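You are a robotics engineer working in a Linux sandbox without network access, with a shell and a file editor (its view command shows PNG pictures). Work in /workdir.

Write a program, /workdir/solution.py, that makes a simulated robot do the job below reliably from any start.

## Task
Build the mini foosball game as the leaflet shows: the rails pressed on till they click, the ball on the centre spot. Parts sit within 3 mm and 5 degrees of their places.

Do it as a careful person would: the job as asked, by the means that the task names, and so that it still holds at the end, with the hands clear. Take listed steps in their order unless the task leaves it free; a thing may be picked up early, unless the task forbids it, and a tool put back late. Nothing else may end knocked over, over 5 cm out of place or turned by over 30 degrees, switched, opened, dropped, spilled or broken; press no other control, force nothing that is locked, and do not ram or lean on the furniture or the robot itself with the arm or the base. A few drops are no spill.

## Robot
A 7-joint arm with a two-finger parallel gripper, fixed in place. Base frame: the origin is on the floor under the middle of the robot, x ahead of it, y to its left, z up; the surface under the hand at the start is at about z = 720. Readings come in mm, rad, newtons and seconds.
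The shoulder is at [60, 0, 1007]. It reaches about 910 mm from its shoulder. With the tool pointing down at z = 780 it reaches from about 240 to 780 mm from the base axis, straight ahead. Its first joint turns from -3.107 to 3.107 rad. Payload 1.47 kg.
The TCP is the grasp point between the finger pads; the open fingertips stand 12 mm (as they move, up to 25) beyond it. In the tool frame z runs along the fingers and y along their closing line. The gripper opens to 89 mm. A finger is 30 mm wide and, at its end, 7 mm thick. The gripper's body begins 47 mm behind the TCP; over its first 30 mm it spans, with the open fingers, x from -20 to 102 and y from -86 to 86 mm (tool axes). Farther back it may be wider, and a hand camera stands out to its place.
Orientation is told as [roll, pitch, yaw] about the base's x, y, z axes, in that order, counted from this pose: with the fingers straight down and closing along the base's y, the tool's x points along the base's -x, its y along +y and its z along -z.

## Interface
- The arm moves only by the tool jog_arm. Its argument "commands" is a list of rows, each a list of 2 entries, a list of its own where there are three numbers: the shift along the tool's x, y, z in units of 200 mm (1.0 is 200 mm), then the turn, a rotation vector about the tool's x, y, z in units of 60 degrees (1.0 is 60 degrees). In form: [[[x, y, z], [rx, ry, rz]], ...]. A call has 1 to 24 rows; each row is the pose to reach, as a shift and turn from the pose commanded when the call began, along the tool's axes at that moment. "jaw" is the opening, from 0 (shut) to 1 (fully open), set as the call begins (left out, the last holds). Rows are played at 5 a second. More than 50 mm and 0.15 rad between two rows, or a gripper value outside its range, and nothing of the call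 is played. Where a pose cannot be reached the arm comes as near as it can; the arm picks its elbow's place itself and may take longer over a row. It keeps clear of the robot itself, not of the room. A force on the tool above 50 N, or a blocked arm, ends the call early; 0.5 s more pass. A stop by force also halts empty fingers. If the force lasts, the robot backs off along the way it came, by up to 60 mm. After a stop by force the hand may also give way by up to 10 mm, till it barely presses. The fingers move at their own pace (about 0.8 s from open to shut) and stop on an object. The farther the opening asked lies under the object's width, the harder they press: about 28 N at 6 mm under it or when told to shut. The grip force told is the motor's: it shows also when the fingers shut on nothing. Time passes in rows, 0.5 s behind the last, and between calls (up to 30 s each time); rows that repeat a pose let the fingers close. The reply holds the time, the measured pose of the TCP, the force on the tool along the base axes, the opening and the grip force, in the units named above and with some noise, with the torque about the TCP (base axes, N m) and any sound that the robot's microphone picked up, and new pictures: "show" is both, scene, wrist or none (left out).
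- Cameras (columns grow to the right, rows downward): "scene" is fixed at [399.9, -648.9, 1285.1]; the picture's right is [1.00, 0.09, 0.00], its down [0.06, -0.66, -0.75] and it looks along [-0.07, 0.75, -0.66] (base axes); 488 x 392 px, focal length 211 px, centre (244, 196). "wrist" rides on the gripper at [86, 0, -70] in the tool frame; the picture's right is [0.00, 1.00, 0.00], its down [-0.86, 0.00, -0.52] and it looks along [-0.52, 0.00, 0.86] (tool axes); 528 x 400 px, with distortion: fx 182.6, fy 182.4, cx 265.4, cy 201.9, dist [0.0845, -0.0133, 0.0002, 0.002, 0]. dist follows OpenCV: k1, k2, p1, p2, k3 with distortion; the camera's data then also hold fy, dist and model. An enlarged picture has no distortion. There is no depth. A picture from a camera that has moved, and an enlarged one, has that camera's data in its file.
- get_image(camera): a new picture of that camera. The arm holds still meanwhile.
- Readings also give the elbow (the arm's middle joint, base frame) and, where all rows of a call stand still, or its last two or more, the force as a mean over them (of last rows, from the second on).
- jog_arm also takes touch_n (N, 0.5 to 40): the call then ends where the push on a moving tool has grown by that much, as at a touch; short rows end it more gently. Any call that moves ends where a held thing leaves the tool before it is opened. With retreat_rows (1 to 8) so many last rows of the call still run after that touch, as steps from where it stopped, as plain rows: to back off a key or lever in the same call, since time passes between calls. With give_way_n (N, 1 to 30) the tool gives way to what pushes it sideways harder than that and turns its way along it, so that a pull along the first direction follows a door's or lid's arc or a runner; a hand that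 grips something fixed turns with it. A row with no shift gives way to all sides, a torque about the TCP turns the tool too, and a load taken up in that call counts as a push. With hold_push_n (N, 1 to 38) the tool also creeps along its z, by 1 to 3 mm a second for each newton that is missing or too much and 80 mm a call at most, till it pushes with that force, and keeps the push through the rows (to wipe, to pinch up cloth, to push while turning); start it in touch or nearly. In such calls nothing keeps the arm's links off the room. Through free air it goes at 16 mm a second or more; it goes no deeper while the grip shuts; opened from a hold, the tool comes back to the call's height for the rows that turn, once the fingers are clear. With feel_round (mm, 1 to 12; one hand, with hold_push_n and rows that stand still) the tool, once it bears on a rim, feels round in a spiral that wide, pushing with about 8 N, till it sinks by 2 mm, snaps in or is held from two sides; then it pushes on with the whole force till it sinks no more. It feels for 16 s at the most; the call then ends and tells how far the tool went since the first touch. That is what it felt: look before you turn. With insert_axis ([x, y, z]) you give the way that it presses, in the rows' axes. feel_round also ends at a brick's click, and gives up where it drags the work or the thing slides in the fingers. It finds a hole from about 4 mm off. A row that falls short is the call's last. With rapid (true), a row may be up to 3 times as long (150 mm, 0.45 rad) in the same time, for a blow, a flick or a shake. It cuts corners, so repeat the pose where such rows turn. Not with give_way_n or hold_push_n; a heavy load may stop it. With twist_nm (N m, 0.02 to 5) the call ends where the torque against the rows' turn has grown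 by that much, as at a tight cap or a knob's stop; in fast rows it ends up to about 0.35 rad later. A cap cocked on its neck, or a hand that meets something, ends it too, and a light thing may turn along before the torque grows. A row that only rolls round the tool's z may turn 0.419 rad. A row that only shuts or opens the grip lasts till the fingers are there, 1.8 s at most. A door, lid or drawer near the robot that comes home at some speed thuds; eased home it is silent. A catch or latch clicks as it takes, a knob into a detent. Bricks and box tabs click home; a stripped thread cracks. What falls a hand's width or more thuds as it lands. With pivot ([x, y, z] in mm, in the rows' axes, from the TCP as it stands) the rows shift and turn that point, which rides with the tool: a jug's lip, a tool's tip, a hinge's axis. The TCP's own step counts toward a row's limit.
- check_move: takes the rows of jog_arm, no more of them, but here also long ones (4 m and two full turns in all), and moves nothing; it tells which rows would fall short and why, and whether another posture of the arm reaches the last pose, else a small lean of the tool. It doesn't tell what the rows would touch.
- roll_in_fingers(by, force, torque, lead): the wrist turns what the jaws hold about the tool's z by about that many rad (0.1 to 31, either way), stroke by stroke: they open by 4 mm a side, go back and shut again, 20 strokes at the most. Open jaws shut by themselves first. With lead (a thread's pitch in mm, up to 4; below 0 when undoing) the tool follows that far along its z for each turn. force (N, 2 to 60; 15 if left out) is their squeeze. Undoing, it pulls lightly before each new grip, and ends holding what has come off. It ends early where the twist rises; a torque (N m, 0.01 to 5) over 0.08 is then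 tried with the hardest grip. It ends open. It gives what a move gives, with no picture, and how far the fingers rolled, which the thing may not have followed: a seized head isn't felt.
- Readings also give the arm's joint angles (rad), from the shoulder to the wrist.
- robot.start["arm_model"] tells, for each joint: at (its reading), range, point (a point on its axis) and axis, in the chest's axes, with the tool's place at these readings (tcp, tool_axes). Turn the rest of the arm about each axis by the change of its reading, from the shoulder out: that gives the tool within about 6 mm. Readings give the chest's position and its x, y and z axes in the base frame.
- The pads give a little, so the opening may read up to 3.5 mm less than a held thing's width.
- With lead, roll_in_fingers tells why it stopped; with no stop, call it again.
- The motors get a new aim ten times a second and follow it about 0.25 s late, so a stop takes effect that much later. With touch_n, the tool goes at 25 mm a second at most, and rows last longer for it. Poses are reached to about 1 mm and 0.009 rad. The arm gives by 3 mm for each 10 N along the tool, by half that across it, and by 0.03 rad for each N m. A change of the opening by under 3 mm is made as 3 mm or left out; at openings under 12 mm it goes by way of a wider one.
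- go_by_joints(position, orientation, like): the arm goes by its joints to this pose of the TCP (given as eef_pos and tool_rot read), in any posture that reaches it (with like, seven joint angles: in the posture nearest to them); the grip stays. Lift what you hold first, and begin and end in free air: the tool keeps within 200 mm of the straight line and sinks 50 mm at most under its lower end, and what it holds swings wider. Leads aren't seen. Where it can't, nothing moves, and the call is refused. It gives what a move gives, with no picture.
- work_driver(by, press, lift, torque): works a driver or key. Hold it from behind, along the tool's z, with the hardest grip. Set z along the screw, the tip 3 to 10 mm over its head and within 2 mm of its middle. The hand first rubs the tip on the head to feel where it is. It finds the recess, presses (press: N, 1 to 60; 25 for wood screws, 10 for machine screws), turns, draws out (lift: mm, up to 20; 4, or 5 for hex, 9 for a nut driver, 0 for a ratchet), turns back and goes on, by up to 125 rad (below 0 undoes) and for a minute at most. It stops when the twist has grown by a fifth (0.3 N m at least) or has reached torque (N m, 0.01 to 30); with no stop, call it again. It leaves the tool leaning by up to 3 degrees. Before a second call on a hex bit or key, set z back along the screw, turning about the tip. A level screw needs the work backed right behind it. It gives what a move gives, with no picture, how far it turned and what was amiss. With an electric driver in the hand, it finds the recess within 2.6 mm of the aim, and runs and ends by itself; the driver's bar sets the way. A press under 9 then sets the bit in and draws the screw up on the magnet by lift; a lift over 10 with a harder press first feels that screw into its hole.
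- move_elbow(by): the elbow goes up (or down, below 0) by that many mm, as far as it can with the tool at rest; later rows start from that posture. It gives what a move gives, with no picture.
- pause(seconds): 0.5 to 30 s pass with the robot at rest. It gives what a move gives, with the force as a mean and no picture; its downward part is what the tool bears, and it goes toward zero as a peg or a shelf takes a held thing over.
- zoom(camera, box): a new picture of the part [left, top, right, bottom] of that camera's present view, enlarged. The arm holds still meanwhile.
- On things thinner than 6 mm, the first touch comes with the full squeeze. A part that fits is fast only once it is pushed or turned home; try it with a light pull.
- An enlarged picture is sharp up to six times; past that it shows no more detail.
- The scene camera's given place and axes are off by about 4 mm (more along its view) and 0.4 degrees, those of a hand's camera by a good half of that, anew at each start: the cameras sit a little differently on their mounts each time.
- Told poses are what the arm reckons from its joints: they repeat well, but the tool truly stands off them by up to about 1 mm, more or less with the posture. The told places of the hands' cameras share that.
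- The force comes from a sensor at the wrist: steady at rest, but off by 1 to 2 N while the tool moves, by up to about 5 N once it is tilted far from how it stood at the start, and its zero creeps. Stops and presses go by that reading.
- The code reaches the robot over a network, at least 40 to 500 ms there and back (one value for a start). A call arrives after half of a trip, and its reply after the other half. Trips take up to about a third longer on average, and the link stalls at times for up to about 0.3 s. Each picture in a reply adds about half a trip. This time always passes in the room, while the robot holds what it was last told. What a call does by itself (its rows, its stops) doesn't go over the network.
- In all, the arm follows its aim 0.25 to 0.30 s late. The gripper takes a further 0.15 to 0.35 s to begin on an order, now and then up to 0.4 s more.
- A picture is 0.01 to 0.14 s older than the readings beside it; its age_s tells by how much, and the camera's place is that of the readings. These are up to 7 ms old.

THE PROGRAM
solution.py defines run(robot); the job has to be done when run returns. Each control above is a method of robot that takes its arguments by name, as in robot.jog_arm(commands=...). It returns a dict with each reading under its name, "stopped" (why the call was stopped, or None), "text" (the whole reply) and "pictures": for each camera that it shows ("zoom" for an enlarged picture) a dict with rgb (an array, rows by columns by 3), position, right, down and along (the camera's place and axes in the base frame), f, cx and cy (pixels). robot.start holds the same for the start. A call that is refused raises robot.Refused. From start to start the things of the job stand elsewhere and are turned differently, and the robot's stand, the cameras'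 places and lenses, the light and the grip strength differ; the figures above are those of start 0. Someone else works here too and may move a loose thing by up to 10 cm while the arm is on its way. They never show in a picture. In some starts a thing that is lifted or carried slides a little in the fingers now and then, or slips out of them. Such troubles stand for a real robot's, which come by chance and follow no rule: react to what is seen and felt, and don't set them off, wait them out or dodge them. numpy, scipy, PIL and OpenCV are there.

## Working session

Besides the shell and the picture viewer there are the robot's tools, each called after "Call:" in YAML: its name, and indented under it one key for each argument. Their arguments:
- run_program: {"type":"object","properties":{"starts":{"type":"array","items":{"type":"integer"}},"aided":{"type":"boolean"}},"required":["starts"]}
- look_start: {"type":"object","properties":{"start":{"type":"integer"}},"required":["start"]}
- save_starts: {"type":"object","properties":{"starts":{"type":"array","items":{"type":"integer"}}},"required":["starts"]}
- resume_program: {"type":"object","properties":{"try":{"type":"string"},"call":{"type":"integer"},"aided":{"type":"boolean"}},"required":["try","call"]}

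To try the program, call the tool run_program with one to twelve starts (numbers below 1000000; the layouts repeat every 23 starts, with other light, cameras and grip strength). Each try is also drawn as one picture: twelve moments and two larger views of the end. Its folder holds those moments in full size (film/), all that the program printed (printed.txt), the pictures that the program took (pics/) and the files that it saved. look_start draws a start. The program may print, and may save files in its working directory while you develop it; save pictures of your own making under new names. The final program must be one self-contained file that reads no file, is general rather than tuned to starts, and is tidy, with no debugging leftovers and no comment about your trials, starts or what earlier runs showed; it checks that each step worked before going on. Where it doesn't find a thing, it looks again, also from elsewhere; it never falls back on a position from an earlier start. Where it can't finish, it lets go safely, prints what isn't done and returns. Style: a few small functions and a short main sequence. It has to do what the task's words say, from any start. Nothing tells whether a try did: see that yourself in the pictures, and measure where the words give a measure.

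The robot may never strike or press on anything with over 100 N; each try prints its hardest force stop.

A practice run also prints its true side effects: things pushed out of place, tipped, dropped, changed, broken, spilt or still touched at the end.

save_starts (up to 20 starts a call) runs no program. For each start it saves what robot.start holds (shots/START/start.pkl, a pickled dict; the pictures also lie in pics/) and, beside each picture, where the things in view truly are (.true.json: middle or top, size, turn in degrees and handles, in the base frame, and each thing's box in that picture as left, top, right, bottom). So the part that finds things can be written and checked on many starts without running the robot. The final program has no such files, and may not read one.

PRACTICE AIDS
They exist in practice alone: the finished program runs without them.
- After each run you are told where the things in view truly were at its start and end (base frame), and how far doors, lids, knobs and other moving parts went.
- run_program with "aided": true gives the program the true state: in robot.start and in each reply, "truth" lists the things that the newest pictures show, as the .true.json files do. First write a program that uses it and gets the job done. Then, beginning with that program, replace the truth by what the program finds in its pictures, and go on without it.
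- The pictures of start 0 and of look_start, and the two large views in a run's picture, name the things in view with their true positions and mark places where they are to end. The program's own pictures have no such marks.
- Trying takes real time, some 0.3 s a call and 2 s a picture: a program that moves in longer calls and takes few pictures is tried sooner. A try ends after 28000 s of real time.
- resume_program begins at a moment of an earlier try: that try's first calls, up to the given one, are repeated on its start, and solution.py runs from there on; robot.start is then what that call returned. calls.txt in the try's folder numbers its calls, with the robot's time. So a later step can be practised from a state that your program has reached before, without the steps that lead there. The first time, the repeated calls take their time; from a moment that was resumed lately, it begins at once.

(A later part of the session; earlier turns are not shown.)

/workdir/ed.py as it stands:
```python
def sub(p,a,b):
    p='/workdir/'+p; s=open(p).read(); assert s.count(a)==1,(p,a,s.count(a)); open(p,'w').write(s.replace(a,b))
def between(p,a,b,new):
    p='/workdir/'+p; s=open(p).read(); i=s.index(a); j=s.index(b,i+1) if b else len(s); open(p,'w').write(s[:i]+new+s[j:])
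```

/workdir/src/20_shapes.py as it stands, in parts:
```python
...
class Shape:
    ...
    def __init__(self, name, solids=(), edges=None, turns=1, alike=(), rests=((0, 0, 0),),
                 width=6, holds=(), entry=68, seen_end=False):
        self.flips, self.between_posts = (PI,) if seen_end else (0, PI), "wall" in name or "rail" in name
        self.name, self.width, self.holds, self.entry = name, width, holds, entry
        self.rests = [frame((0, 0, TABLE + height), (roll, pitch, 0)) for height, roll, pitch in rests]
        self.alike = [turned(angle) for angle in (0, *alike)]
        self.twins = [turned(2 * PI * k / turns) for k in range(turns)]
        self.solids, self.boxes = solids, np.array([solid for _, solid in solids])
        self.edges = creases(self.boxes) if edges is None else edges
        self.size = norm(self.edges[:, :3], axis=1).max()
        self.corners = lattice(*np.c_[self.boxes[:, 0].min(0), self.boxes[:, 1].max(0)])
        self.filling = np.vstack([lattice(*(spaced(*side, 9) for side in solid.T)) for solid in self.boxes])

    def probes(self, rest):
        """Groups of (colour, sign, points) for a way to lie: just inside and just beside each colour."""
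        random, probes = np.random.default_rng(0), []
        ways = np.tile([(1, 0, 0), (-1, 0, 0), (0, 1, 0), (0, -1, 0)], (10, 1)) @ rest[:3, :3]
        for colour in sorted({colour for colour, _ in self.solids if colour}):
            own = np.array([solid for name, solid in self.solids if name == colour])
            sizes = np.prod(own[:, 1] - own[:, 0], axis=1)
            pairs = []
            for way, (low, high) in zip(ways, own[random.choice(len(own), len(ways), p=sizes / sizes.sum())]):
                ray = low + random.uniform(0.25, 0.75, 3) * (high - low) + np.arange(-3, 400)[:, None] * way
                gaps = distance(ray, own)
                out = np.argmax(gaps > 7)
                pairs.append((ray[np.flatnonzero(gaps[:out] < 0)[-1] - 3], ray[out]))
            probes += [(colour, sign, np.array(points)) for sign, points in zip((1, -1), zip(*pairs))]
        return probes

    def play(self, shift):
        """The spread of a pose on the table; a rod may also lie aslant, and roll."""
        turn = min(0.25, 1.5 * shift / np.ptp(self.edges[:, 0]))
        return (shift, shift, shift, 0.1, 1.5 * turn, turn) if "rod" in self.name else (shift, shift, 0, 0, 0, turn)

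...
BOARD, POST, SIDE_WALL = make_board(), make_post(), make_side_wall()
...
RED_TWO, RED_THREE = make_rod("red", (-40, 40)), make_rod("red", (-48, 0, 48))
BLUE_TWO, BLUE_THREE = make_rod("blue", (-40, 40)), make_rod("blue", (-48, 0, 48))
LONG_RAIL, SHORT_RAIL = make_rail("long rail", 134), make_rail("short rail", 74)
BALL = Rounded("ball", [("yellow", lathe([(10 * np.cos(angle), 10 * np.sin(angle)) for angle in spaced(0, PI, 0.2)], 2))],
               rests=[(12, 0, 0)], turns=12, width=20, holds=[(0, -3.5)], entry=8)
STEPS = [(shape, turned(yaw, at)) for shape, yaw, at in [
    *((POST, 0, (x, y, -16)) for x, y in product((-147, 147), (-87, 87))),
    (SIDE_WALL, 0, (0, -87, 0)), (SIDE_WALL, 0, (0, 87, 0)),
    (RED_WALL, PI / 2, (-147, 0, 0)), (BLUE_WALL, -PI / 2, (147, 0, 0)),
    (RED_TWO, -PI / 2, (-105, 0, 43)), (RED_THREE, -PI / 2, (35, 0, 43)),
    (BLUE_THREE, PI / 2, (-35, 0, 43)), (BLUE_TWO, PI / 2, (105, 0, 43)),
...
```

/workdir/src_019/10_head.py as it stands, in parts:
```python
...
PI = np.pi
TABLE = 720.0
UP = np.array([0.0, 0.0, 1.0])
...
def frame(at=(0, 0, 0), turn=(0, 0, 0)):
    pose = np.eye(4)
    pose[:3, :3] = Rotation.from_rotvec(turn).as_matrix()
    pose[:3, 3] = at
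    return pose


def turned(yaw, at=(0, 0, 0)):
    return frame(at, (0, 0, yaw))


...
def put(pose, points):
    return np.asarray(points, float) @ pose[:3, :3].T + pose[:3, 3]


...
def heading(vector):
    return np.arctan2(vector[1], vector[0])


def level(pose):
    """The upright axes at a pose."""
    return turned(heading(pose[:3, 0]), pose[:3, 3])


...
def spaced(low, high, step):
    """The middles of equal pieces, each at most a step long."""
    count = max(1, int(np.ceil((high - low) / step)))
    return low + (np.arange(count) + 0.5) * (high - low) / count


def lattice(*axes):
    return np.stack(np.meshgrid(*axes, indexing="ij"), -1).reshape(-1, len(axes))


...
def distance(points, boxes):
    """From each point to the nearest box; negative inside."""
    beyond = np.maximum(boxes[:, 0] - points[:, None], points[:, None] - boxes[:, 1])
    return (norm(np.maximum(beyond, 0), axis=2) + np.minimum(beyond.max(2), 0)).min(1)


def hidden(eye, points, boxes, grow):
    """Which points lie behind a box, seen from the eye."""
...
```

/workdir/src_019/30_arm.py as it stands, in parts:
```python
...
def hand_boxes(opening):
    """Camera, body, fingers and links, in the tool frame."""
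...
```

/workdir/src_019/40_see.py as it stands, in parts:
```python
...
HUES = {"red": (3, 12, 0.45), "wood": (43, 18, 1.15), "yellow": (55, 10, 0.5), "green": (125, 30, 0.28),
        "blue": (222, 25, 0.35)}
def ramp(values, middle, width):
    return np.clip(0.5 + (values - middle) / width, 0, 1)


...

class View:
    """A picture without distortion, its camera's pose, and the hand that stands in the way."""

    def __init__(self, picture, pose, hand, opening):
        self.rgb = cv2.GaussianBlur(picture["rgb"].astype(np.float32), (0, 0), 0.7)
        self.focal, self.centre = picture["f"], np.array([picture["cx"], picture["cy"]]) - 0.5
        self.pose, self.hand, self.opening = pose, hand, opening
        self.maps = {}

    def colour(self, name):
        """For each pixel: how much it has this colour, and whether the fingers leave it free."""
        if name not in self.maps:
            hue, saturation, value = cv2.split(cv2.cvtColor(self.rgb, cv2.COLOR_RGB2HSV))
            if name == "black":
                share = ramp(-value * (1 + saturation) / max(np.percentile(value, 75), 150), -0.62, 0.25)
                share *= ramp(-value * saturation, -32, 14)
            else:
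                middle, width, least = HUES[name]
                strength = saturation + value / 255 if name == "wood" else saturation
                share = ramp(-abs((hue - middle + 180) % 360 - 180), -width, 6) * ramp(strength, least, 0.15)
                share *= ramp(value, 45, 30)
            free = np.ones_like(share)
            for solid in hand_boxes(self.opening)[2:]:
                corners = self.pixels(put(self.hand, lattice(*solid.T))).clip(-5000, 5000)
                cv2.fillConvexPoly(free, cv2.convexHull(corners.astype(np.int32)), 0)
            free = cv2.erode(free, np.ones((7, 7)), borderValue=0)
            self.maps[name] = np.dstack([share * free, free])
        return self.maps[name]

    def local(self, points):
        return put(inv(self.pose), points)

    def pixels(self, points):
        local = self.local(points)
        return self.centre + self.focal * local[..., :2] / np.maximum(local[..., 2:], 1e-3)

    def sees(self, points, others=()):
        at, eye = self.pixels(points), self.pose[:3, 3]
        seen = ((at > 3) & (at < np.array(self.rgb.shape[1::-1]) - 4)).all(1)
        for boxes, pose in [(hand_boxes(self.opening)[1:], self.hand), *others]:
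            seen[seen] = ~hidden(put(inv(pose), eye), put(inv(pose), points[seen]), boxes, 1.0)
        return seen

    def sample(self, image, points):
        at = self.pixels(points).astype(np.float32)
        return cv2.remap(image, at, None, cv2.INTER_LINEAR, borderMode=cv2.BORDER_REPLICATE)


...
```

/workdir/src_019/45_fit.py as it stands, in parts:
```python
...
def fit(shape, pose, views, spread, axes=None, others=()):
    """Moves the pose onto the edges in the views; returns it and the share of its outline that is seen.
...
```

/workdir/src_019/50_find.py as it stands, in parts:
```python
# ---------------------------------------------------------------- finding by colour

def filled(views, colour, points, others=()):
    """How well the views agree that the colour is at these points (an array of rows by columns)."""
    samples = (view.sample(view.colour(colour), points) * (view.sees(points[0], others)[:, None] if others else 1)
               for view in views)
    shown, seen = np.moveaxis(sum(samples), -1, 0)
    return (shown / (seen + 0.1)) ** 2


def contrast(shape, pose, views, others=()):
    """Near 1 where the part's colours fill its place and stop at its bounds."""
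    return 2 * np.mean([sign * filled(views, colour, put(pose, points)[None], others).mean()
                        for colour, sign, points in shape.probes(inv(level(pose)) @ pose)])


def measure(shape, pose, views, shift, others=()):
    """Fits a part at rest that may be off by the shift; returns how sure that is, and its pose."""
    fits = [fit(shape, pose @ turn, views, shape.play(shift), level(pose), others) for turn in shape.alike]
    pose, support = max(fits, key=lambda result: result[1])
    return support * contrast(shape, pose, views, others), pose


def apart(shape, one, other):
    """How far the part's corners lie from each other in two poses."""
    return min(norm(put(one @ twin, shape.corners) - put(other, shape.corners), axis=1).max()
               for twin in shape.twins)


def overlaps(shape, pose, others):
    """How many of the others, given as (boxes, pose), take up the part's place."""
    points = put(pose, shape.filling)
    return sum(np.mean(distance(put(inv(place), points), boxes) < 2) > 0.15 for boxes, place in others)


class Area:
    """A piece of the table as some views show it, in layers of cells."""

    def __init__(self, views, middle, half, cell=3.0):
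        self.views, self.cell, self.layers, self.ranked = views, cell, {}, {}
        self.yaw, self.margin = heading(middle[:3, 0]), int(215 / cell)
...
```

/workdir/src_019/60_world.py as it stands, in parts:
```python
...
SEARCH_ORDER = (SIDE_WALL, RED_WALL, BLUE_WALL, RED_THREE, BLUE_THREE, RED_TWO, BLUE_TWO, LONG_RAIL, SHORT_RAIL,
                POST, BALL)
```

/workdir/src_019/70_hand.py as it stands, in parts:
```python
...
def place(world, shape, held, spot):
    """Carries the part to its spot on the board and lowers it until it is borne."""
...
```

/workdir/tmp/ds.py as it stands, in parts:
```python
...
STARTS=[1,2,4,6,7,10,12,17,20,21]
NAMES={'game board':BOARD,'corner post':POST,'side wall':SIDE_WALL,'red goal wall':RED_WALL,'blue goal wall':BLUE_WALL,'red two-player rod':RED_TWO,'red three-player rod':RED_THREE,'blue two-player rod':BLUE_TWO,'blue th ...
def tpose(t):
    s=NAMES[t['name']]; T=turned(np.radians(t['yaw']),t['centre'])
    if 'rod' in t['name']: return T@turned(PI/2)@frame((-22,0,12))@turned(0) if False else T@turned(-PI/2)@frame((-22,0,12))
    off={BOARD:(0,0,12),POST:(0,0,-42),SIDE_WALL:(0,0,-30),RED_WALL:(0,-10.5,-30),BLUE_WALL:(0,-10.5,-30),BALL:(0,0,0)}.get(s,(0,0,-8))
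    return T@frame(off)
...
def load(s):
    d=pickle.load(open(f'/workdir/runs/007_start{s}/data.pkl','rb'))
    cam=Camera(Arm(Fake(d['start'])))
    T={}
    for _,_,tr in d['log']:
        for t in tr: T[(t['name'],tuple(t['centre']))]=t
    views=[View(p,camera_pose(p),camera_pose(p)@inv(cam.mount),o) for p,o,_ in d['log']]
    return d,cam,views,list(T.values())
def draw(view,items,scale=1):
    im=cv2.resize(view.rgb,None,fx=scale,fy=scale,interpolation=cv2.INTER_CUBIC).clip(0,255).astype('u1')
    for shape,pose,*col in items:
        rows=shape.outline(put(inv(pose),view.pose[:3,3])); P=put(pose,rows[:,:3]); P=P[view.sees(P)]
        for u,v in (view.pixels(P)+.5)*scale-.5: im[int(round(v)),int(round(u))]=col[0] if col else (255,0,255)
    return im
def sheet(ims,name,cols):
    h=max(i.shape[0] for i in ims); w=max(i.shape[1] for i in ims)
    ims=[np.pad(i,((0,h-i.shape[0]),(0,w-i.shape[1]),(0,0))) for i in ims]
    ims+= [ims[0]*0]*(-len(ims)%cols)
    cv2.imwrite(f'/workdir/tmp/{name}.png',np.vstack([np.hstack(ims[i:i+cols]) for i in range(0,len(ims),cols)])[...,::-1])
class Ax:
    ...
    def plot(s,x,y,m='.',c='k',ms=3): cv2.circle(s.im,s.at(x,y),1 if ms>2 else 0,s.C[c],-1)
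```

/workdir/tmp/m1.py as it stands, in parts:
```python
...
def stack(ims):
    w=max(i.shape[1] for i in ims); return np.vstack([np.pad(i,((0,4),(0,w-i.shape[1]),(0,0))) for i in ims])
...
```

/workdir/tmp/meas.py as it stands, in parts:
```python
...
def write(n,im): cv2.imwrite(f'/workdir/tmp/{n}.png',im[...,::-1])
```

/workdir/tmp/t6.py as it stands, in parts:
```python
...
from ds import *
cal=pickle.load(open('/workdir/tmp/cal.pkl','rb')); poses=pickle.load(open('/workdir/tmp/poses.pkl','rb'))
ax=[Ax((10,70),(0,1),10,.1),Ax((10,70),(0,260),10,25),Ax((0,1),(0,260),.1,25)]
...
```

View /workdir/tmp/o.png

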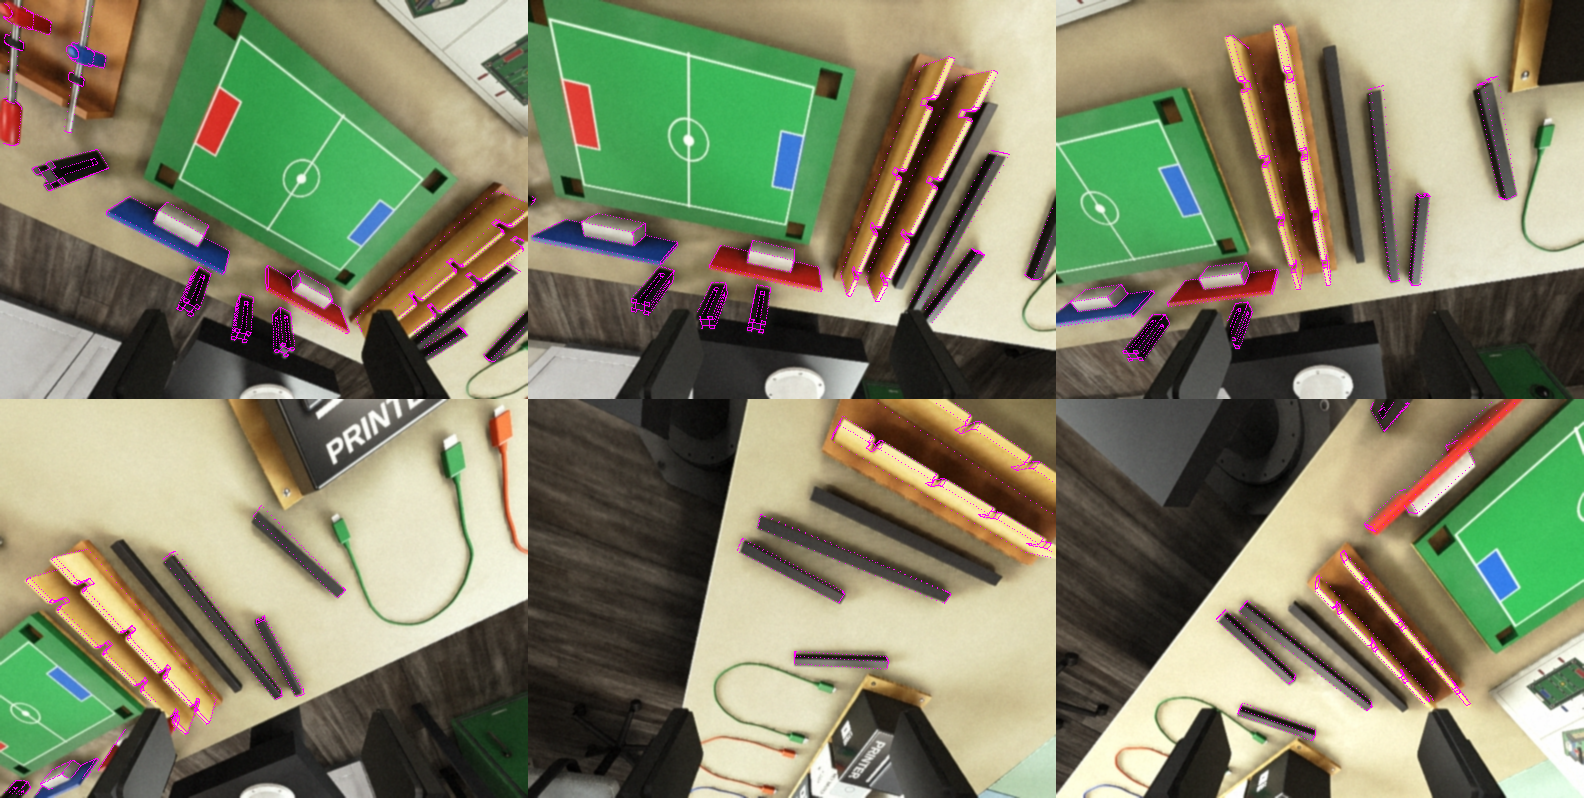

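```bash
cd /workdir && python3 - <<'EOF'
from ed import *
between('src/40_see.py','class View:','    def local','''class View:
    """A picture without distortion, its camera's pose, and the hand that stands in the way."""

    def __init__(self, picture, pose, hand, opening):
        self.rgb = cv2.GaussianBlur(picture["rgb"].astype(np.float32), (0, 0), 0.7)
        self.focal, self.centre = picture["f"], np.array([picture["cx"], picture["cy"]]) - 0.5
        self.pose, self.hand, self.opening = pose, hand, opening

    def colour(self, name, others):
        """For each pixel: how much it has this colour, and whether the fingers and other parts leave it free."""
        hue, saturation, value = cv2.split(cv2.cvtColor(self.rgb, cv2.COLOR_RGB2HSV))
        if name == "black":
            share = ramp(-value * (1 + saturation) / max(np.percentile(value, 75), 150), -0.62, 0.25)
            share *= ramp(-value * saturation, -32, 14)
        else:
            middle, width, least = HUES[name]
            strength = saturation + value / 255 if name == "wood" else saturation
            share = ramp(-abs((hue - middle + 180) % 360 - 180), -width, 6) * ramp(strength, least, 0.15)
            share *= ramp(value, 45, 30)
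        free = np.ones_like(share)
        for boxes, pose in [(hand_boxes(self.opening)[2:], self.hand), *others]:
            for corners in put(pose, np.where(lattice(*[(0, 1)] * 3), boxes[:, 1:], boxes[:, :1])):
                if boxes is not BOARD.boxes and self.local(corners)[:, 2].min() > 10:
                    cv2.fillConvexPoly(free, cv2.convexHull(self.pixels(corners).astype(np.int32)), 0)
        free = cv2.erode(free, np.ones((5, 5)), borderValue=0)
        return np.dstack([share * free, free])

''')
between('src/20_shapes.py','    def probes','    def play','''    def probes(self):
        """Rows of (point, weight) for each colour: just inside it, and just beside it."""
        random, probes = np.random.default_rng(0), {}
        ways = np.tile(np.vstack([np.eye(3)[:2], -np.eye(3)[:2]] * 3 + [UP, -UP]), (3, 1))
        for colour in sorted({colour for colour, _ in self.solids if colour}):
            own = np.array([solid for name, solid in self.solids if name == colour])
            sizes, rows = np.prod(own[:, 1] - own[:, 0], axis=1), []
            for way, (low, high) in zip(ways, own[random.choice(len(own), len(ways), p=sizes / sizes.sum())]):
                ray = low + random.uniform(0.25, 0.75, 3) * (high - low) + np.arange(-3, 400)[:, None] * way
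                gaps = distance(ray, own)
                out = np.argmax(gaps > 8)
                rows += [(*ray[np.flatnonzero(gaps[:out] < 0)[-1] - 2], 1), (*ray[out], -1)]
            probes[colour] = np.array(rows) / (1, 1, 1, len(ways))
        return probes

''')
open('src/50_find.py','w').write('''# ---------------------------------------------------------------- finding by colour

def filled(views, colour, points, others):
    """How well the views agree that the colour is at these points (an array of rows by columns)."""
    shown, seen = np.moveaxis(sum(view.sample(view.colour(colour, others), points) for view in views), -1, 0)
    return (shown / (seen + 0.1)) ** 2


def contrast(shape, pose, views, others):
    """Near 1 where the part's colours fill its place and stop at its bounds."""
    return np.mean([filled(views, colour, put(pose, rows[None, :, :3]), others) @ rows[:, 3]
                    for colour, rows in shape.probes.items()])


def measure(shape, pose, views, shift, others=()):
    """Fits a part at rest that may be off by the shift; returns how sure that is, and its pose."""
    fits = [fit(shape, pose @ turn, views, shape.play(shift), level(pose), others) for turn in shape.alike]
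    pose, support = max(fits, key=lambda result: result[1])
    return support * contrast(shape, pose, views, others), pose


def apart(shape, one, other):
    """How far the part's corners lie from each other in two poses."""
    return min(norm(put(one @ twin, shape.corners) - put(other, shape.corners), axis=1).max()
               for twin in shape.twins)


def overlaps(shape, pose, others):
    """How many of the others, given as (boxes, pose), take up the part's place."""
    points = put(pose, shape.filling)
    return sum(np.mean(distance(put(inv(place), points), boxes) < 2) > 0.15 for boxes, place in others)


class Search:
    """Looks for one kind of part in a space above the table, in which the views mark its colours."""

    def __init__(self, shape, views, middle, half, others=(), cell=3.0):
        self.shape, self.views, self.others, self.cell = shape, views, others, cell
        self.axes = turned(heading(middle[:3, 0]), (*middle[:2, 3], TABLE)) @ frame((-half[0], -half[1], 0))
        sides = [np.arange(0, side, cell) for side in (2 * half[0], 2 * half[1], 115)]
        cells = put(self.axes, lattice(*sides)).astype(np.float32).reshape(len(sides[0]), -1, 3)
        self.spaces = {colour: np.pad(filled(views, colour, cells, others).reshape(*map(len, sides))[1:, 1:], 
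                                      ((1, 1), (1, 1), (0, 1))) for colour in shape.probes}
        self.random = np.random.default_rng(0)

    def scores(self, turns, places):
        total = 0
        for colour, rows in self.shape.probes.items():
            cells = np.rint((turns @ rows[:, :3].T + places[..., None]) / self.cell).astype(int)
            space = self.spaces[colour]
            total += space.ravel()[np.ravel_multi_index(cells.transpose(1, 0, 2), space.shape, "clip")] @ rows[:, 3]
        return total / len(self.spaces)

    def seeds(self, count):
        """Poses in which some point of the part lies on its colour."""
        colour, random = min(self.spaces, key=lambda name: self.spaces[name].sum()), self.random
        rests = np.array(self.shape.rests)[random.integers(len(self.shape.rests), size=count)]
        turns = Rotation.from_rotvec(random.uniform(-PI, PI, (count, 1)) * UP).as_matrix() @ rests[:, :3, :3]
        space, inside = self.spaces[colour], self.shape.probes[colour][::2, :3]
        shares = np.cumsum(space ** 2, dtype=float)
        cells = np.transpose(np.unravel_index(np.searchsorted(shares, random.uniform(0, shares[-1], count)), space.shape))
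        places = self.cell * cells - (turns @ inside[random.integers(len(inside), size=count), :, None])[..., 0]
        places[:, 2] = rests[:, 2, 3] - TABLE
        return turns, places

    def guesses(self):
        """Poses that suit the colours, the best first."""
        turns, places = self.seeds(60000)
        scores = self.scores(turns, places)
        for count, step in [(4000, 12)] * 8 + [(2000, 6)] * 8 + [(1000, 2)] * 8:
            best = np.argsort(-scores)[:count]
            turns, places, scores = turns[best], places[best], scores[best]
            moves = self.random.normal(0, step, (count, 6)) * self.random.random((count, 6)) * (1, 1, 0, 0, 0, 1)
            tried = Rotation.from_rotvec(moves[:, 3:] / self.shape.size).as_matrix() @ turns, places + moves[:, :3]
            better = self.scores(*tried) > scores
            turns[better], places[better] = tried[0][better], tried[1][better]
            scores[better] = self.scores(turns[better], places[better])
        return [self.axes @ frame(places[k], Rotation.from_matrix(turns[k]).as_rotvec()) for k in np.argsort(-scores)]

    def find(self, count=1, least=0.12):
        """The poses of up to that many such parts."""
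        shape, tried, rated, found = self.shape, [], [], []
        for pose in self.guesses():
            if len(tried) < 2 + 2 * count and all(apart(shape, pose, other) > 25 for _, other in tried) \\
                    and overlaps(shape, pose, tried) < 2 and not overlaps(shape, pose, self.others):
                tried.append((shape.boxes, pose))
                rated.append(measure(shape, pose, self.views, 2.5 * self.cell, self.others))
        self.debug = sorted(rated, key=lambda entry: -entry[0])
        for rating, pose in sorted(rated, key=lambda entry: -entry[0]):
            if rating > least and not overlaps(shape, pose, [(shape.boxes, other) for other in found]):
                found.append(pose)
        return found[:count]


''')
sub('src/20_shapes.py','''for solid in self.boxes])

    def probes(self):''','''for solid in self.boxes])
        self.probes = self.make_probes()

    def make_probes(self):''')
EOF
cat > tmp/t3.py <<'EOF'
import sys,time; sys.path.insert(0,'/workdir/tmp')
from ds import *
cal=pickle.load(open('/workdir/tmp/cal.pkl','rb'))
ims=[]
for s in [int(a) for a in sys.argv[1:]] or STARTS:
    d,cam,views,T=load(s); X,B=cal[s]
    for v in views: v.pose=v.pose@X
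    t0=time.time()
    near=-np.sign(B[:3,1]@(B[:3,3]-cam.arm.shoulder))
    taken=[(BOARD.boxes,B)]; items=[]
    print('==',s,end=' ')
    L=[(sh,sum(k is sh for k,_ in STEPS)) for sh in SEARCH_ORDER]
    for sh,n in L:
        A=Search(sh,views[5:15],B@frame((0,near*70,0)),(720,330),list(taken),4.0)
        F=A.find(n,.12); taken+=[(sh.boxes,p) for p in F]; items+=[(sh,p) for p in F]
        ok=[r for r,p,*_ in A.debug if any(p is f for f in F)]
        other=[r for r,p,*_ in A.debug if not overlaps(sh,p,[(sh.boxes,f) for f in F])]
        print(f"{sh.name[:5]} {min(ok+[9]):.2f}/{max(other+[0]):.2f}",end='; ')
    for sh,n in L:
        F=[p for a,p in items if a is sh]
        tr=[t for t in T if t['name'] in NAMES and NAMES[t['name']] is sh]
        miss=[t for t in tr if not any(apart(sh,p,tpose(t))<8 or (sh is BALL and norm(p[:3,3]-t['centre'])<5) for p in F)]
        if miss or len(F)<n: print('MISS',sh.name,len(F),[t['tilt'] for t in miss],np.degrees(np.arcsin([p[2,0] for p in F])).round(),end='; ')
    print('t',round(time.time()-t0),flush=True)
    ims+=[draw(views[i],items) for i in (6,8,12)]
sheet(ims,'o',3)
EOF
cd tmp; export OMP_NUM_THREADS=1 OPENBLAS_NUM_THREADS=1; (python3 t3.py 1 2 4 6 7 > a.txt 2>&1 &) ; python3 t3.py 10 12 17 20 21 2>&1; sleep 10; cat a.txt
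```

```text
== 10 side  0.27/0.05; red g 0.51/0.08; blue  0.54/0.04; red 3 0.59/0.17; blue  0.54/0.19; red 2 0.53/0.00; blue  0.59/0.06; long  0.51/0.22; short 0.44/0.13; corne 0.41/0.08; ball 0.54/0.00; t 33
== 12 side  0.24/0.03; red g 0.52/0.01; blue  0.56/0.01; red 3 0.53/0.25; blue  0.18/0.12; red 2 0.54/0.08; blue  0.30/0.06; long  0.55/0.18; short 0.35/0.13; corne 0.37/0.14; ball 0.56/0.00; MISS blue 3-player rod 1 [0] [3.]; MISS blue 2-player rod 1 [0] [-0.]; t 33
== 17 side  0.17/0.00; red g 0.54/0.04; blue  0.45/0.01; red 3 0.49/0.23; blue  0.56/0.21; red 2 0.50/0.08; blue  0.57/0.11; long  0.44/0.06; short 0.30/0.19; corne 0.35/0.13; ball 0.33/0.00; t 32
== 20 side  0.28/0.11; red g 0.49/0.03; blue  0.52/0.05; red 3 0.50/0.23; blue  0.55/0.23; red 2 0.55/0.06; blue  0.58/0.06; long  0.13/0.11; short 0.22/0.12; corne 0.34/0.12; ball 0.69/0.00; MISS side wall 1 [0] [0.]; MISS red 3-player rod 1 [10] [-8.]; MISS long rail 2 [0] [0. 0.]; t 30
== 21 side  0.39/0.02; red g 0.57/0.00; blue  0.51/0.00; red 3 0.55/0.25; blue  0.55/0.23; red 2 0.58/0.00; blue  0.61/0.00; long  0.54/0.08; short 0.36/0.09; corne 0.46/0.08; ball 0.37/0.00; t 31
== 1 side  0.29/0.00; red g 0.50/0.07; blue  0.50/0.02; red 3 0.58/0.23; blue  0.58/0.25; red 2 0.55/0.00; blue  0.60/0.03; long  0.39/0.28; short 0.28/0.08; corne 0.23/0.13; ball 0.46/0.00; t 32
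== 2 side  0.26/0.07; red g 0.43/0.08; blue  0.39/0.00; red 3 0.41/0.14; blue  0.41/0.12; red 2 0.42/0.07; blue  0.49/0.08; long  0.45/0.04; short 0.34/0.10; corne 0.28/0.07; ball 0.57/0.00; t 34
== 4 side  0.17/0.02; red g 0.49/0.08; blue  0.40/0.01; red 3 0.40/0.25; blue  9.00/0.09; red 2 0.46/0.08; blue  0.19/0.06; long  0.29/0.08; short 0.24/0.06; corne 0.36/0.01; ball 0.48/0.00; MISS blue 3-player rod 0 [0] []; MISS blue 2-player rod 1 [18] [1.]; t 33
== 6 side  0.26/0.00; red g 0.47/0.00; blue  0.52/0.03; red 3 0.56/0.22; blue  0.56/0.23; red 2 0.51/0.00; blue  0.57/0.04; long  0.41/0.24; short 0.38/0.14; corne 0.27/0.12; ball 0.59/0.00; t 29
== 7 side  0.28/0.00; red g 0.49/0.08; blue  0.40/0.01; red 3 0.50/0.24; blue  0.45/0.21; red 2 0.52/0.09; blue  0.53/0.06; long  0.45/0.24; short 0.53/0.12; corne 0.16/0.04; ball 0.42/0.00; t 32
```

```bash
cd /workdir/tmp && cat > t6.py <<'EOF'
import sys,time; sys.path.insert(0,'/workdir/tmp')
from rf import *
cal=pickle.load(open('/workdir/tmp/cal.pkl','rb'))
for s,sh in ((4,BLUE_THREE),(12,BLUE_THREE),(20,SIDE_WALL),(20,RED_THREE),(20,LONG_RAIL)):
    d,cam,views,T=load(s); X,B=cal[s]
    for v in views: v.pose=v.pose@X
    near=-np.sign(B[:3,1]@(B[:3,3]-cam.arm.shoulder))
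    taken=[(BOARD.boxes,B)]+[(NAMES[t['name']].boxes,tpose(t)) for t in T if t['name'] in NAMES and NAMES[t['name']] in SEARCH_ORDER[:SEARCH_ORDER.index(sh)]]
    A=Search(sh,views[5:15],B@frame((0,near*70,0)),(720,330),taken,4.0)
    sc=lambda P:A.scores((inv(A.axes)@P)[None,:3,:3],(inv(A.axes)@P)[None,:3,3])[0]
    G=A.guesses(); D=[]
    for g in G:
        if all(apart(sh,g,o)>25 for o in D): D.append(g)
    print(s,sh.name,len(D),[(round(sc(g),2),F(g[:3,3],0)) for g in D[:6]])
    for t in T:
        if NAMES.get(t['name']) is sh:
            r,P=measure(sh,tpose(t),views[5:15],8,taken); print('  true',F(P[:3,3],0),round(sc(P),2),round(r,2))
EOF
python3 t6.py 2>&1 | sed 's/np.float64//g'
```

```text
4 blue 3-player rod 386 [((0.49), '(894 559 769)'), ((0.45), '(904 518 769)'), ((0.45), '(505 49 767)'), ((0.44), '(763 53 767)'), ((0.43), '(761 342 767)'), ((0.43), '(529 63 767)')]
  true (637 459 770) 0.67 0.4
12 blue 3-player rod 455 [((0.54), '(389 922 769)'), ((0.54), '(375 930 769)'), ((0.53), '(441 864 769)'), ((0.52), '(354 946 769)'), ((0.52), '(172 760 769)'), ((0.51), '(457 847 769)')]
  true (190 730 769) 0.88 0.62
20 side wall 195 [((0.45), '(549 236 724)'), ((0.35), '(587 199 724)'), ((0.28), '(258 751 724)'), ((0.27), '(105 614 724)'), ((0.26), '(604 290 724)'), ((0.26), '(580 266 724)')]
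  true (550 235 724) 0.42 0.28
  true (581 204 724) 0.16 0.09
20 red 3-player rod 174 [((0.84), '(159 763 767)'), ((0.69), '(155 758 758)'), ((0.63), '(199 642 769)'), ((0.53), '(-36 503 769)'), ((0.52), '(-47 526 769)'), ((0.52), '(-28 491 769)')]
  true (155 764 763) 0.81 0.45
20 long rail 341 [((0.7), '(621 177 720)'), ((0.68), '(691 147 720)'), ((0.51), '(828 9 720)'), ((0.49), '(521 -227 720)'), ((0.44), '(608 -61 720)'), ((0.43), '(551 -39 720)')]
  true (623 176 720) 0.67 0.47
  true (691 146 720) 0.65 0.52
```

```bash
cd /workdir/tmp && python3 - <<'EOF'
from rf import *
ims=[]
for s,k in ((20,8),(20,11),(17,8),(4,8)):
    d,cam,views,T=load(s); v=views[k]
    ims+=[v.rgb.astype('u1'),np.dstack([(v.colour('wood',[])[...,0]*255).astype('u1')]*3)]
sheet([cv2.resize(i,None,fx=.75,fy=.75,interpolation=cv2.INTER_AREA) for i in ims],'o',4)
EOF
```

```text
(no output)
```

View /workdir/tmp/o.png

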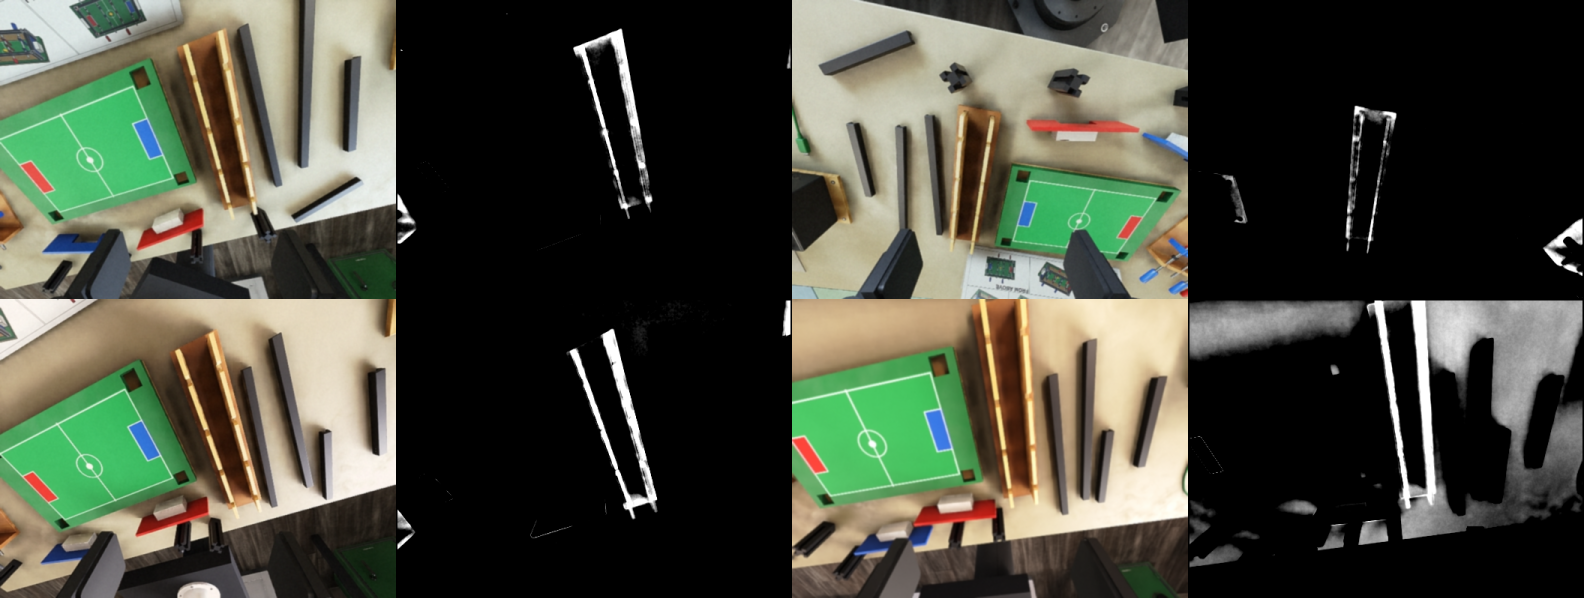

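```bash
cd /workdir/tmp && cat > t7.py <<'EOF'
from rf import *
cal=pickle.load(open('/workdir/tmp/cal.pkl','rb'))
def chroma(c): c=np.log(c+8); return np.stack([c[...,0]-c[...,1],c[...,1]-c[...,2],c[...,1]],-1)
ims=[]
for s in STARTS:
    d,cam,views,T=load(s); X,B=cal[s]
    for v in views: v.pose=v.pose@X
    W=[fit(SIDE_WALL,tpose(t),views[5:15],(3,3,0,0,0,.02))[0] for t in T if t['name']=='side wall']
    oth=[(SIDE_WALL.boxes,w) for w in W]
    ax=Ax((-.3,.7),(-.3,1.3),.1,.1,320,300); refs=[]
    for v in views[5:15]:
        hsv=cv2.cvtColor(v.rgb,cv2.COLOR_RGB2HSV); m=(hsv[...,2]>110)&(hsv[...,1]<.45)
        ref=np.median(chroma(v.rgb[m]),0); refs.append(ref)
        def smp(P,col):
            P=P[~np.any([hidden(put(inv(w),v.pose[:3,3]),put(inv(w),P),b,-0.1) for b,w in oth],0)]; P=P[v.sees(P)]
            if len(P):
                for a,b,_ in chroma(v.sample(v.rgb,P[None])[0])-ref: 
                    if -.3<a<.7 and -.3<b<1.3: ax.plot(a,b,c=col,ms=1)
        for w in W:
            smp(put(w,lattice(spaced(-130,130,13),(-3,3),(25,35))),'b'); smp(put(w,lattice((-125,-80,-70,-60,-10,0,10,60,70,80,125),[0],[60])),'g')
        smp(put(B,lattice(spaced(-600,600,20),(-150,-100,130) ,[-24])),'k')
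        mid=W[0].copy(); mid[:3,3]=(W[0][:3,3]+W[1][:3,3])/2; smp(put(mid,lattice(spaced(-130,130,13),[0],[10])),'r')
    print(s,F(np.median(refs,0)),F(np.std(refs,0))); ims.append(ax.im)
sheet(ims,'o',5)
EOF
python3 t7.py
```

```text
1 (0.03 0.14 5.21) (0.01 0.03 0.09)
2 (0.08 0.21 5.16) (0.02 0.02 0.11)
4 (0.12 0.22 5.20) (0.02 0.01 0.11)
6 (0.11 0.23 5.20) (0.02 0.01 0.09)
7 (0.09 0.10 5.16) (0.01 0.04 0.07)
10 (0.06 0.19 5.13) (0.01 0.03 0.08)
12 (0.05 0.14 5.17) (0.01 0.03 0.12)
17 (0.08 0.17 5.25) (0.02 0.02 0.14)
20 (0.03 0.15 5.15) (0.01 0.02 0.09)
21 (0.12 0.25 5.14) (0.01 0.02 0.08)
```

View /workdir/tmp/o.png

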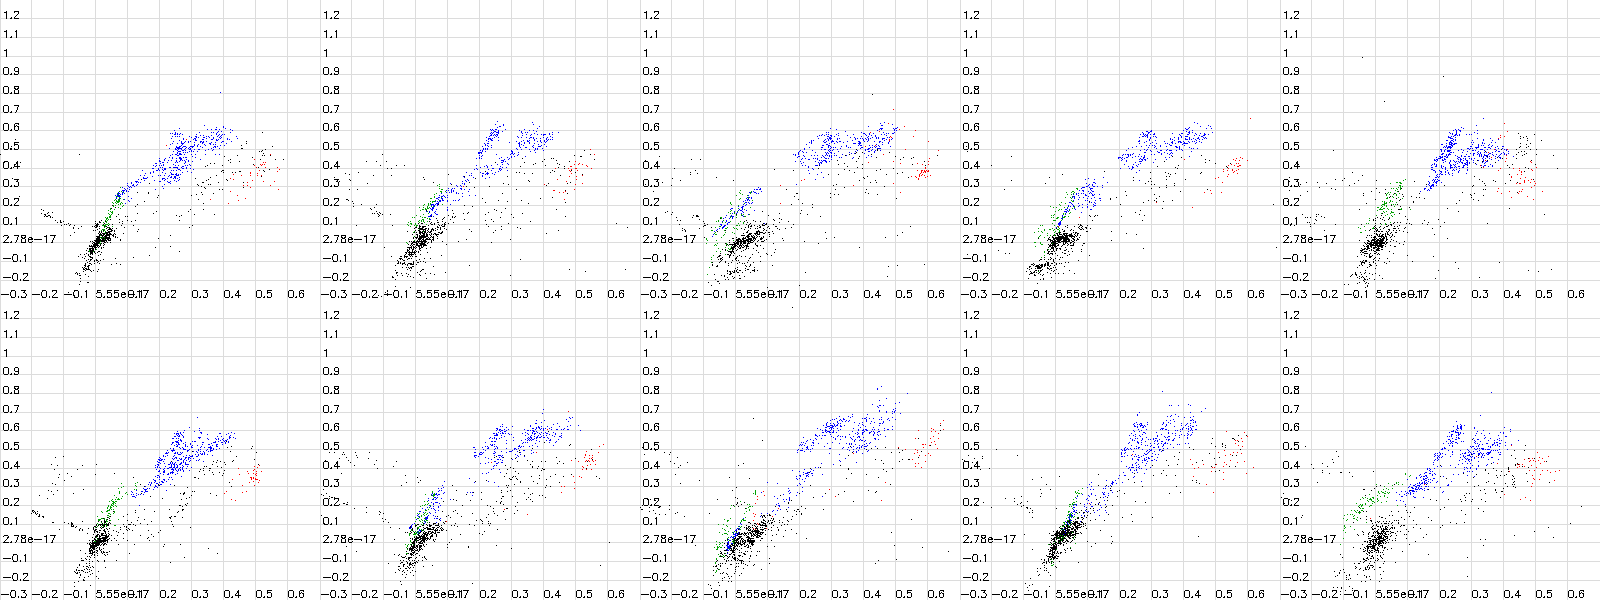

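```bash
cd /workdir && python3 - <<'EOF'
from ed import *
between('src/40_see.py','''        else:
            middle, width''','        free = np.ones','''        elif name == "wood":
            logs = np.log(self.rgb + 8)
            table = np.median(logs[(value >= np.median(value)) & (saturation < 0.45) | (value == value.max())], 0)
            red, green, blue = np.moveaxis(logs - table, 2, 0)
            share = ramp(1.9 * green - blue - 0.9 * red + 0.4 * np.maximum(green - 0.15, 0), 0.12, 0.1)
            share *= ramp(red - green, -0.16, 0.06) * ramp(value, 45, 30)
        else:
            middle, width, least = HUES[name]
            share = ramp(-abs((hue - middle + 180) % 360 - 180), -width, 6) * ramp(saturation, least, 0.15)
            share *= ramp(value, 45, 30)
''')
between('src/40_see.py','HUES =','def ramp','''HUES = {"red": (3, 12, 0.45), "yellow": (55, 10, 0.5), "green": (125, 30, 0.28), "blue": (222, 25, 0.35)}


''')
between('src/50_find.py','    def seeds','    def guesses','''    def seeds(self, count):
        """Poses in which some point of the part lies on a narrow patch of its colour."""
        colour, random = min(self.spaces, key=lambda name: self.spaces[name].sum()), self.random
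        space, inside = self.spaces[colour], self.shape.probes[colour][::2, :3]
        side = int(self.shape.size / self.cell) | 1
        patches = np.maximum(space - cv2.blur(space, (side, side)), 0) ** 3 + 1e-9
        rests = np.array(self.shape.rests)[random.integers(len(self.shape.rests), size=count)]
        turns = Rotation.from_rotvec(random.uniform(-PI, PI, (count, 1)) * UP).as_matrix() @ rests[:, :3, :3]
        arms = (turns @ inside[random.integers(len(inside), size=count), :, None])[..., 0]
        layers = np.rint((rests[:, 2, 3] + arms[:, 2] - TABLE) / self.cell).clip(0, space.shape[2] - 1)
        cells = np.c_[np.zeros((count, 2)), layers]
        for layer in np.unique(layers):
            shares, chosen = np.cumsum(patches[..., int(layer)], dtype=float), layers == layer
            drawn = np.searchsorted(shares, random.uniform(0, shares[-1], chosen.sum()))
            cells[chosen, :2] = np.transpose(np.unravel_index(drawn, space.shape[:2]))
        places = self.cell * cells - arms
        places[:, 2] = rests[:, 2, 3] - TABLE
        return turns, places

''')
EOF
cd tmp;  export OMP_NUM_THREADS=1 OPENBLAS_NUM_THREADS=1; (python3 t3.py 1 2 4 6 7 > a.txt 2>&1 &) ; python3 t3.py 10 12 17 20 21 2>&1; sleep 10; cat a.txt
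```

```text
== 10 side  0.29/0.05; red g 0.51/0.08; blue  0.54/0.00; red 3 0.59/0.17; blue  0.54/0.22; red 2 0.53/0.00; blue  0.59/0.07; long  0.48/0.20; short 0.44/0.10; corne 0.41/0.00; ball 0.53/0.00; t 30
== 12 side  0.22/0.03; red g 0.52/0.01; blue  0.56/0.01; red 3 0.53/0.25; blue  0.62/0.23; red 2 0.54/0.10; blue  0.59/0.09; long  0.51/0.16; short 0.35/0.13; corne 0.38/0.00; ball 0.56/0.00; t 33
== 17 side  0.12/0.04; red g 0.54/0.07; blue  0.45/0.00; red 3 0.49/0.23; blue  0.56/0.21; red 2 0.50/0.09; blue  0.57/0.11; long  0.44/0.06; short 0.30/0.19; corne 0.49/0.00; ball 0.33/0.00; MISS corner post 2 [0, 0] [0. 0.]; t 30
== 20 side  0.17/0.05; red g 0.49/0.03; blue  0.52/0.01; red 3 0.51/0.23; blue  0.55/0.23; red 2 0.55/0.05; blue  0.58/0.14; long  0.44/0.09; short 0.38/0.08; corne 0.35/0.00; ball 0.69/0.00; MISS red 3-player rod 1 [10] [-8.]; MISS corner post 3 [0] [0. 0. 0.]; t 31
== 21 side  0.46/0.00; red g 0.57/0.00; blue  0.51/0.01; red 3 0.55/0.17; blue  0.55/0.22; red 2 0.58/0.00; blue  0.61/0.00; long  0.54/0.08; short 0.36/0.09; corne 0.47/0.00; ball 0.37/0.00; t 31
== 1 side  0.29/0.00; red g 0.49/0.08; blue  0.50/0.02; red 3 0.58/0.23; blue  0.58/0.25; red 2 0.55/0.00; blue  0.60/0.03; long  0.45/0.28; short 0.28/0.08; corne 0.41/0.00; ball 0.46/0.00; MISS corner post 3 [0] [0. 0. 0.]; t 29
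== 2 side  0.22/0.03; red g 0.43/0.08; blue  0.39/0.00; red 3 0.42/0.15; blue  0.41/0.12; red 2 0.42/0.07; blue  0.49/0.09; long  0.45/0.05; short 0.34/0.10; corne 0.32/0.00; ball 0.58/0.00; MISS corner post 2 [0, 0] [0. 0.]; t 32
== 4 side  0.16/0.06; red g 0.49/0.00; blue  0.40/0.01; red 3 0.40/0.25; blue  0.40/0.16; red 2 0.46/0.08; blue  0.31/0.08; long  0.29/0.05; short 0.24/0.06; corne 0.36/0.00; ball 0.49/0.00; MISS blue 2-player rod 1 [18] [-18.]; t 33
== 6 side  0.24/0.06; red g 0.47/0.00; blue  0.52/0.01; red 3 0.56/0.22; blue  0.56/0.19; red 2 0.51/0.00; blue  0.57/0.05; long  0.41/0.24; short 0.38/0.14; corne 0.43/0.00; ball 0.60/0.00; MISS corner post 2 [0, 0] [0. 0.]; t 28
== 7 side  0.33/0.09; red g 0.49/0.00; blue  0.40/0.01; red 3 0.50/0.24; blue  0.45/0.21; red 2 0.52/0.08; blue  0.53/0.08; long  0.45/0.18; short 0.57/0.12; corne 0.28/0.00; ball 0.42/0.00; MISS corner post 3 [0] [0. 0. 0.]; t 30
```

```bash
cd /workdir && python3 - <<'EOF'
from ed import *
between('src/50_find.py','        for count, step in','            tried = Rot','''        for count, step in [(4000, 12)] * 8 + [(1500, 6)] * 10 + [(500, 2)] * 14:
            order = np.argsort(-scores)
            kinds = np.rint(np.c_[places, turns[:, :, 0] * self.shape.size / 2][order] / 6) @ self.random.random(6)
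            best = order[np.sort(np.unique(kinds, return_index=True)[1])]
            best = np.resize(best[:count], count)
            turns, places, scores = turns[best], places[best], scores[best]
            moves = self.random.normal(0, step, (count, 6)) * self.random.random((count, 6)) * (1, 1, 0, 0, 0, 1)
''')
EOF
cd tmp;  export OMP_NUM_THREADS=1 OPENBLAS_NUM_THREADS=1; (python3 t3.py 1 2 4 6 7 > a.txt 2>&1 &) ; python3 t3.py 10 12 17 20 21 2>&1; sleep 10; cat a.txt;  python3 - <<'EOF'
from rf import *
cal=pickle.load(open('/workdir/tmp/cal.pkl','rb')); ims=[]
for s in (17,4,20,21):
    d,cam,views,T=load(s); X,B=cal[s]
    for v in views: v.pose=v.pose@X
    for t in T:
        if t['name']=='side wall':
            w,sp=fit(SIDE_WALL,tpose(t),views[5:15],(3,3,0,0,0,.02)); R=SIDE_WALL.probes['wood']
            f=filled(views[5:15],'wood',put(w,R[None,:,:3]),())[0]; print(s,round(sp,2),f[::2].mean().round(2),f[1::2].mean().round(2))
    v=views[8]; ims+=[v.rgb.astype('u1'),np.dstack([(v.colour('wood',[])[...,0]*255).astype('u1')]*3)]
sheet([cv2.resize(i,None,fx=.75,fy=.75,interpolation=cv2.INTER_AREA) for i in ims],'o',4)
EOF
```

```text
== 10 side  0.29/0.06; red g 0.51/0.08; blue  0.54/0.05; red 3 0.59/0.17; blue  0.54/0.22; red 2 0.53/0.00; blue  0.59/0.07; long  0.48/0.20; short 0.44/0.13; corne 0.41/0.00; ball 0.55/0.00; t 31
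== 12 side  0.22/0.04; red g 0.52/0.05; blue  0.56/0.01; red 3 0.53/0.25; blue  0.62/0.23; red 2 0.54/0.08; blue  0.59/0.00; long  0.55/0.16; short 0.35/0.13; corne 0.38/0.00; ball 0.56/0.04; t 30
== 17 side  0.12/0.06; red g 0.54/0.04; blue  0.45/0.01; red 3 0.50/0.23; blue  0.56/0.21; red 2 0.50/0.07; blue  0.57/0.11; long  0.44/0.06; short 0.30/0.19; corne 0.35/0.00; ball 0.33/0.00; t 28
== 20 side  0.17/0.04; red g 0.49/0.03; blue  0.52/0.05; red 3 0.51/0.23; blue  0.56/0.23; red 2 0.55/0.08; blue  0.58/0.06; long  0.47/0.12; short 0.38/0.08; corne 0.34/0.00; ball 0.69/0.02; MISS red 3-player rod 1 [10] [-8.]; t 29
== 21 side  0.46/0.00; red g 0.57/0.00; blue  0.51/0.00; red 3 0.55/0.23; blue  0.55/0.21; red 2 0.58/0.00; blue  0.61/0.03; long  0.54/0.08; short 0.36/0.09; corne 0.48/0.00; ball 0.35/0.00; t 29
== 1 side  0.29/0.00; red g 0.49/0.07; blue  0.50/0.01; red 3 0.58/0.23; blue  0.58/0.25; red 2 0.55/0.00; blue  0.60/0.03; long  0.39/0.28; short 0.28/0.04; corne 0.41/0.00; ball 0.46/0.00; MISS corner post 3 [0] [0. 0. 0.]; t 29
== 2 side  0.22/0.02; red g 0.43/0.08; blue  0.39/0.01; red 3 0.41/0.16; blue  0.41/0.12; red 2 0.42/0.07; blue  0.49/0.07; long  0.45/0.19; short 0.34/0.10; corne 0.28/0.00; ball 0.57/0.00; t 30
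== 4 side  0.16/0.00; red g 0.49/0.08; blue  0.40/0.01; red 3 0.40/0.25; blue  0.40/0.21; red 2 0.46/0.08; blue  0.31/0.10; long  0.29/0.04; short 0.24/0.06; corne 0.36/0.00; ball 0.48/0.00; MISS blue 2-player rod 1 [18] [-18.]; t 28
== 6 side  0.24/0.01; red g 0.47/0.00; blue  0.52/0.03; red 3 0.56/0.22; blue  0.56/0.19; red 2 0.51/0.00; blue  0.57/0.04; long  0.41/0.24; short 0.38/0.14; corne 0.33/0.10; ball 0.59/0.02; MISS corner post 3 [0] [0. 0. 0.]; t 27
== 7 side  0.33/0.09; red g 0.49/0.08; blue  0.40/0.01; red 3 0.50/0.24; blue  0.45/0.21; red 2 0.52/0.09; blue  0.53/0.06; long  0.44/0.24; short 0.57/0.03; corne 0.16/0.05; ball 0.42/0.00; t 31
17 0.66 0.66 0.17
17 0.67 0.32 0.16
4 0.58 0.64 0.12
4 0.55 0.38 0.12
20 0.61 0.67 0.15
20 0.56 0.41 0.14
21 0.72 0.83 0.2
21 0.68 0.89 0.21
```

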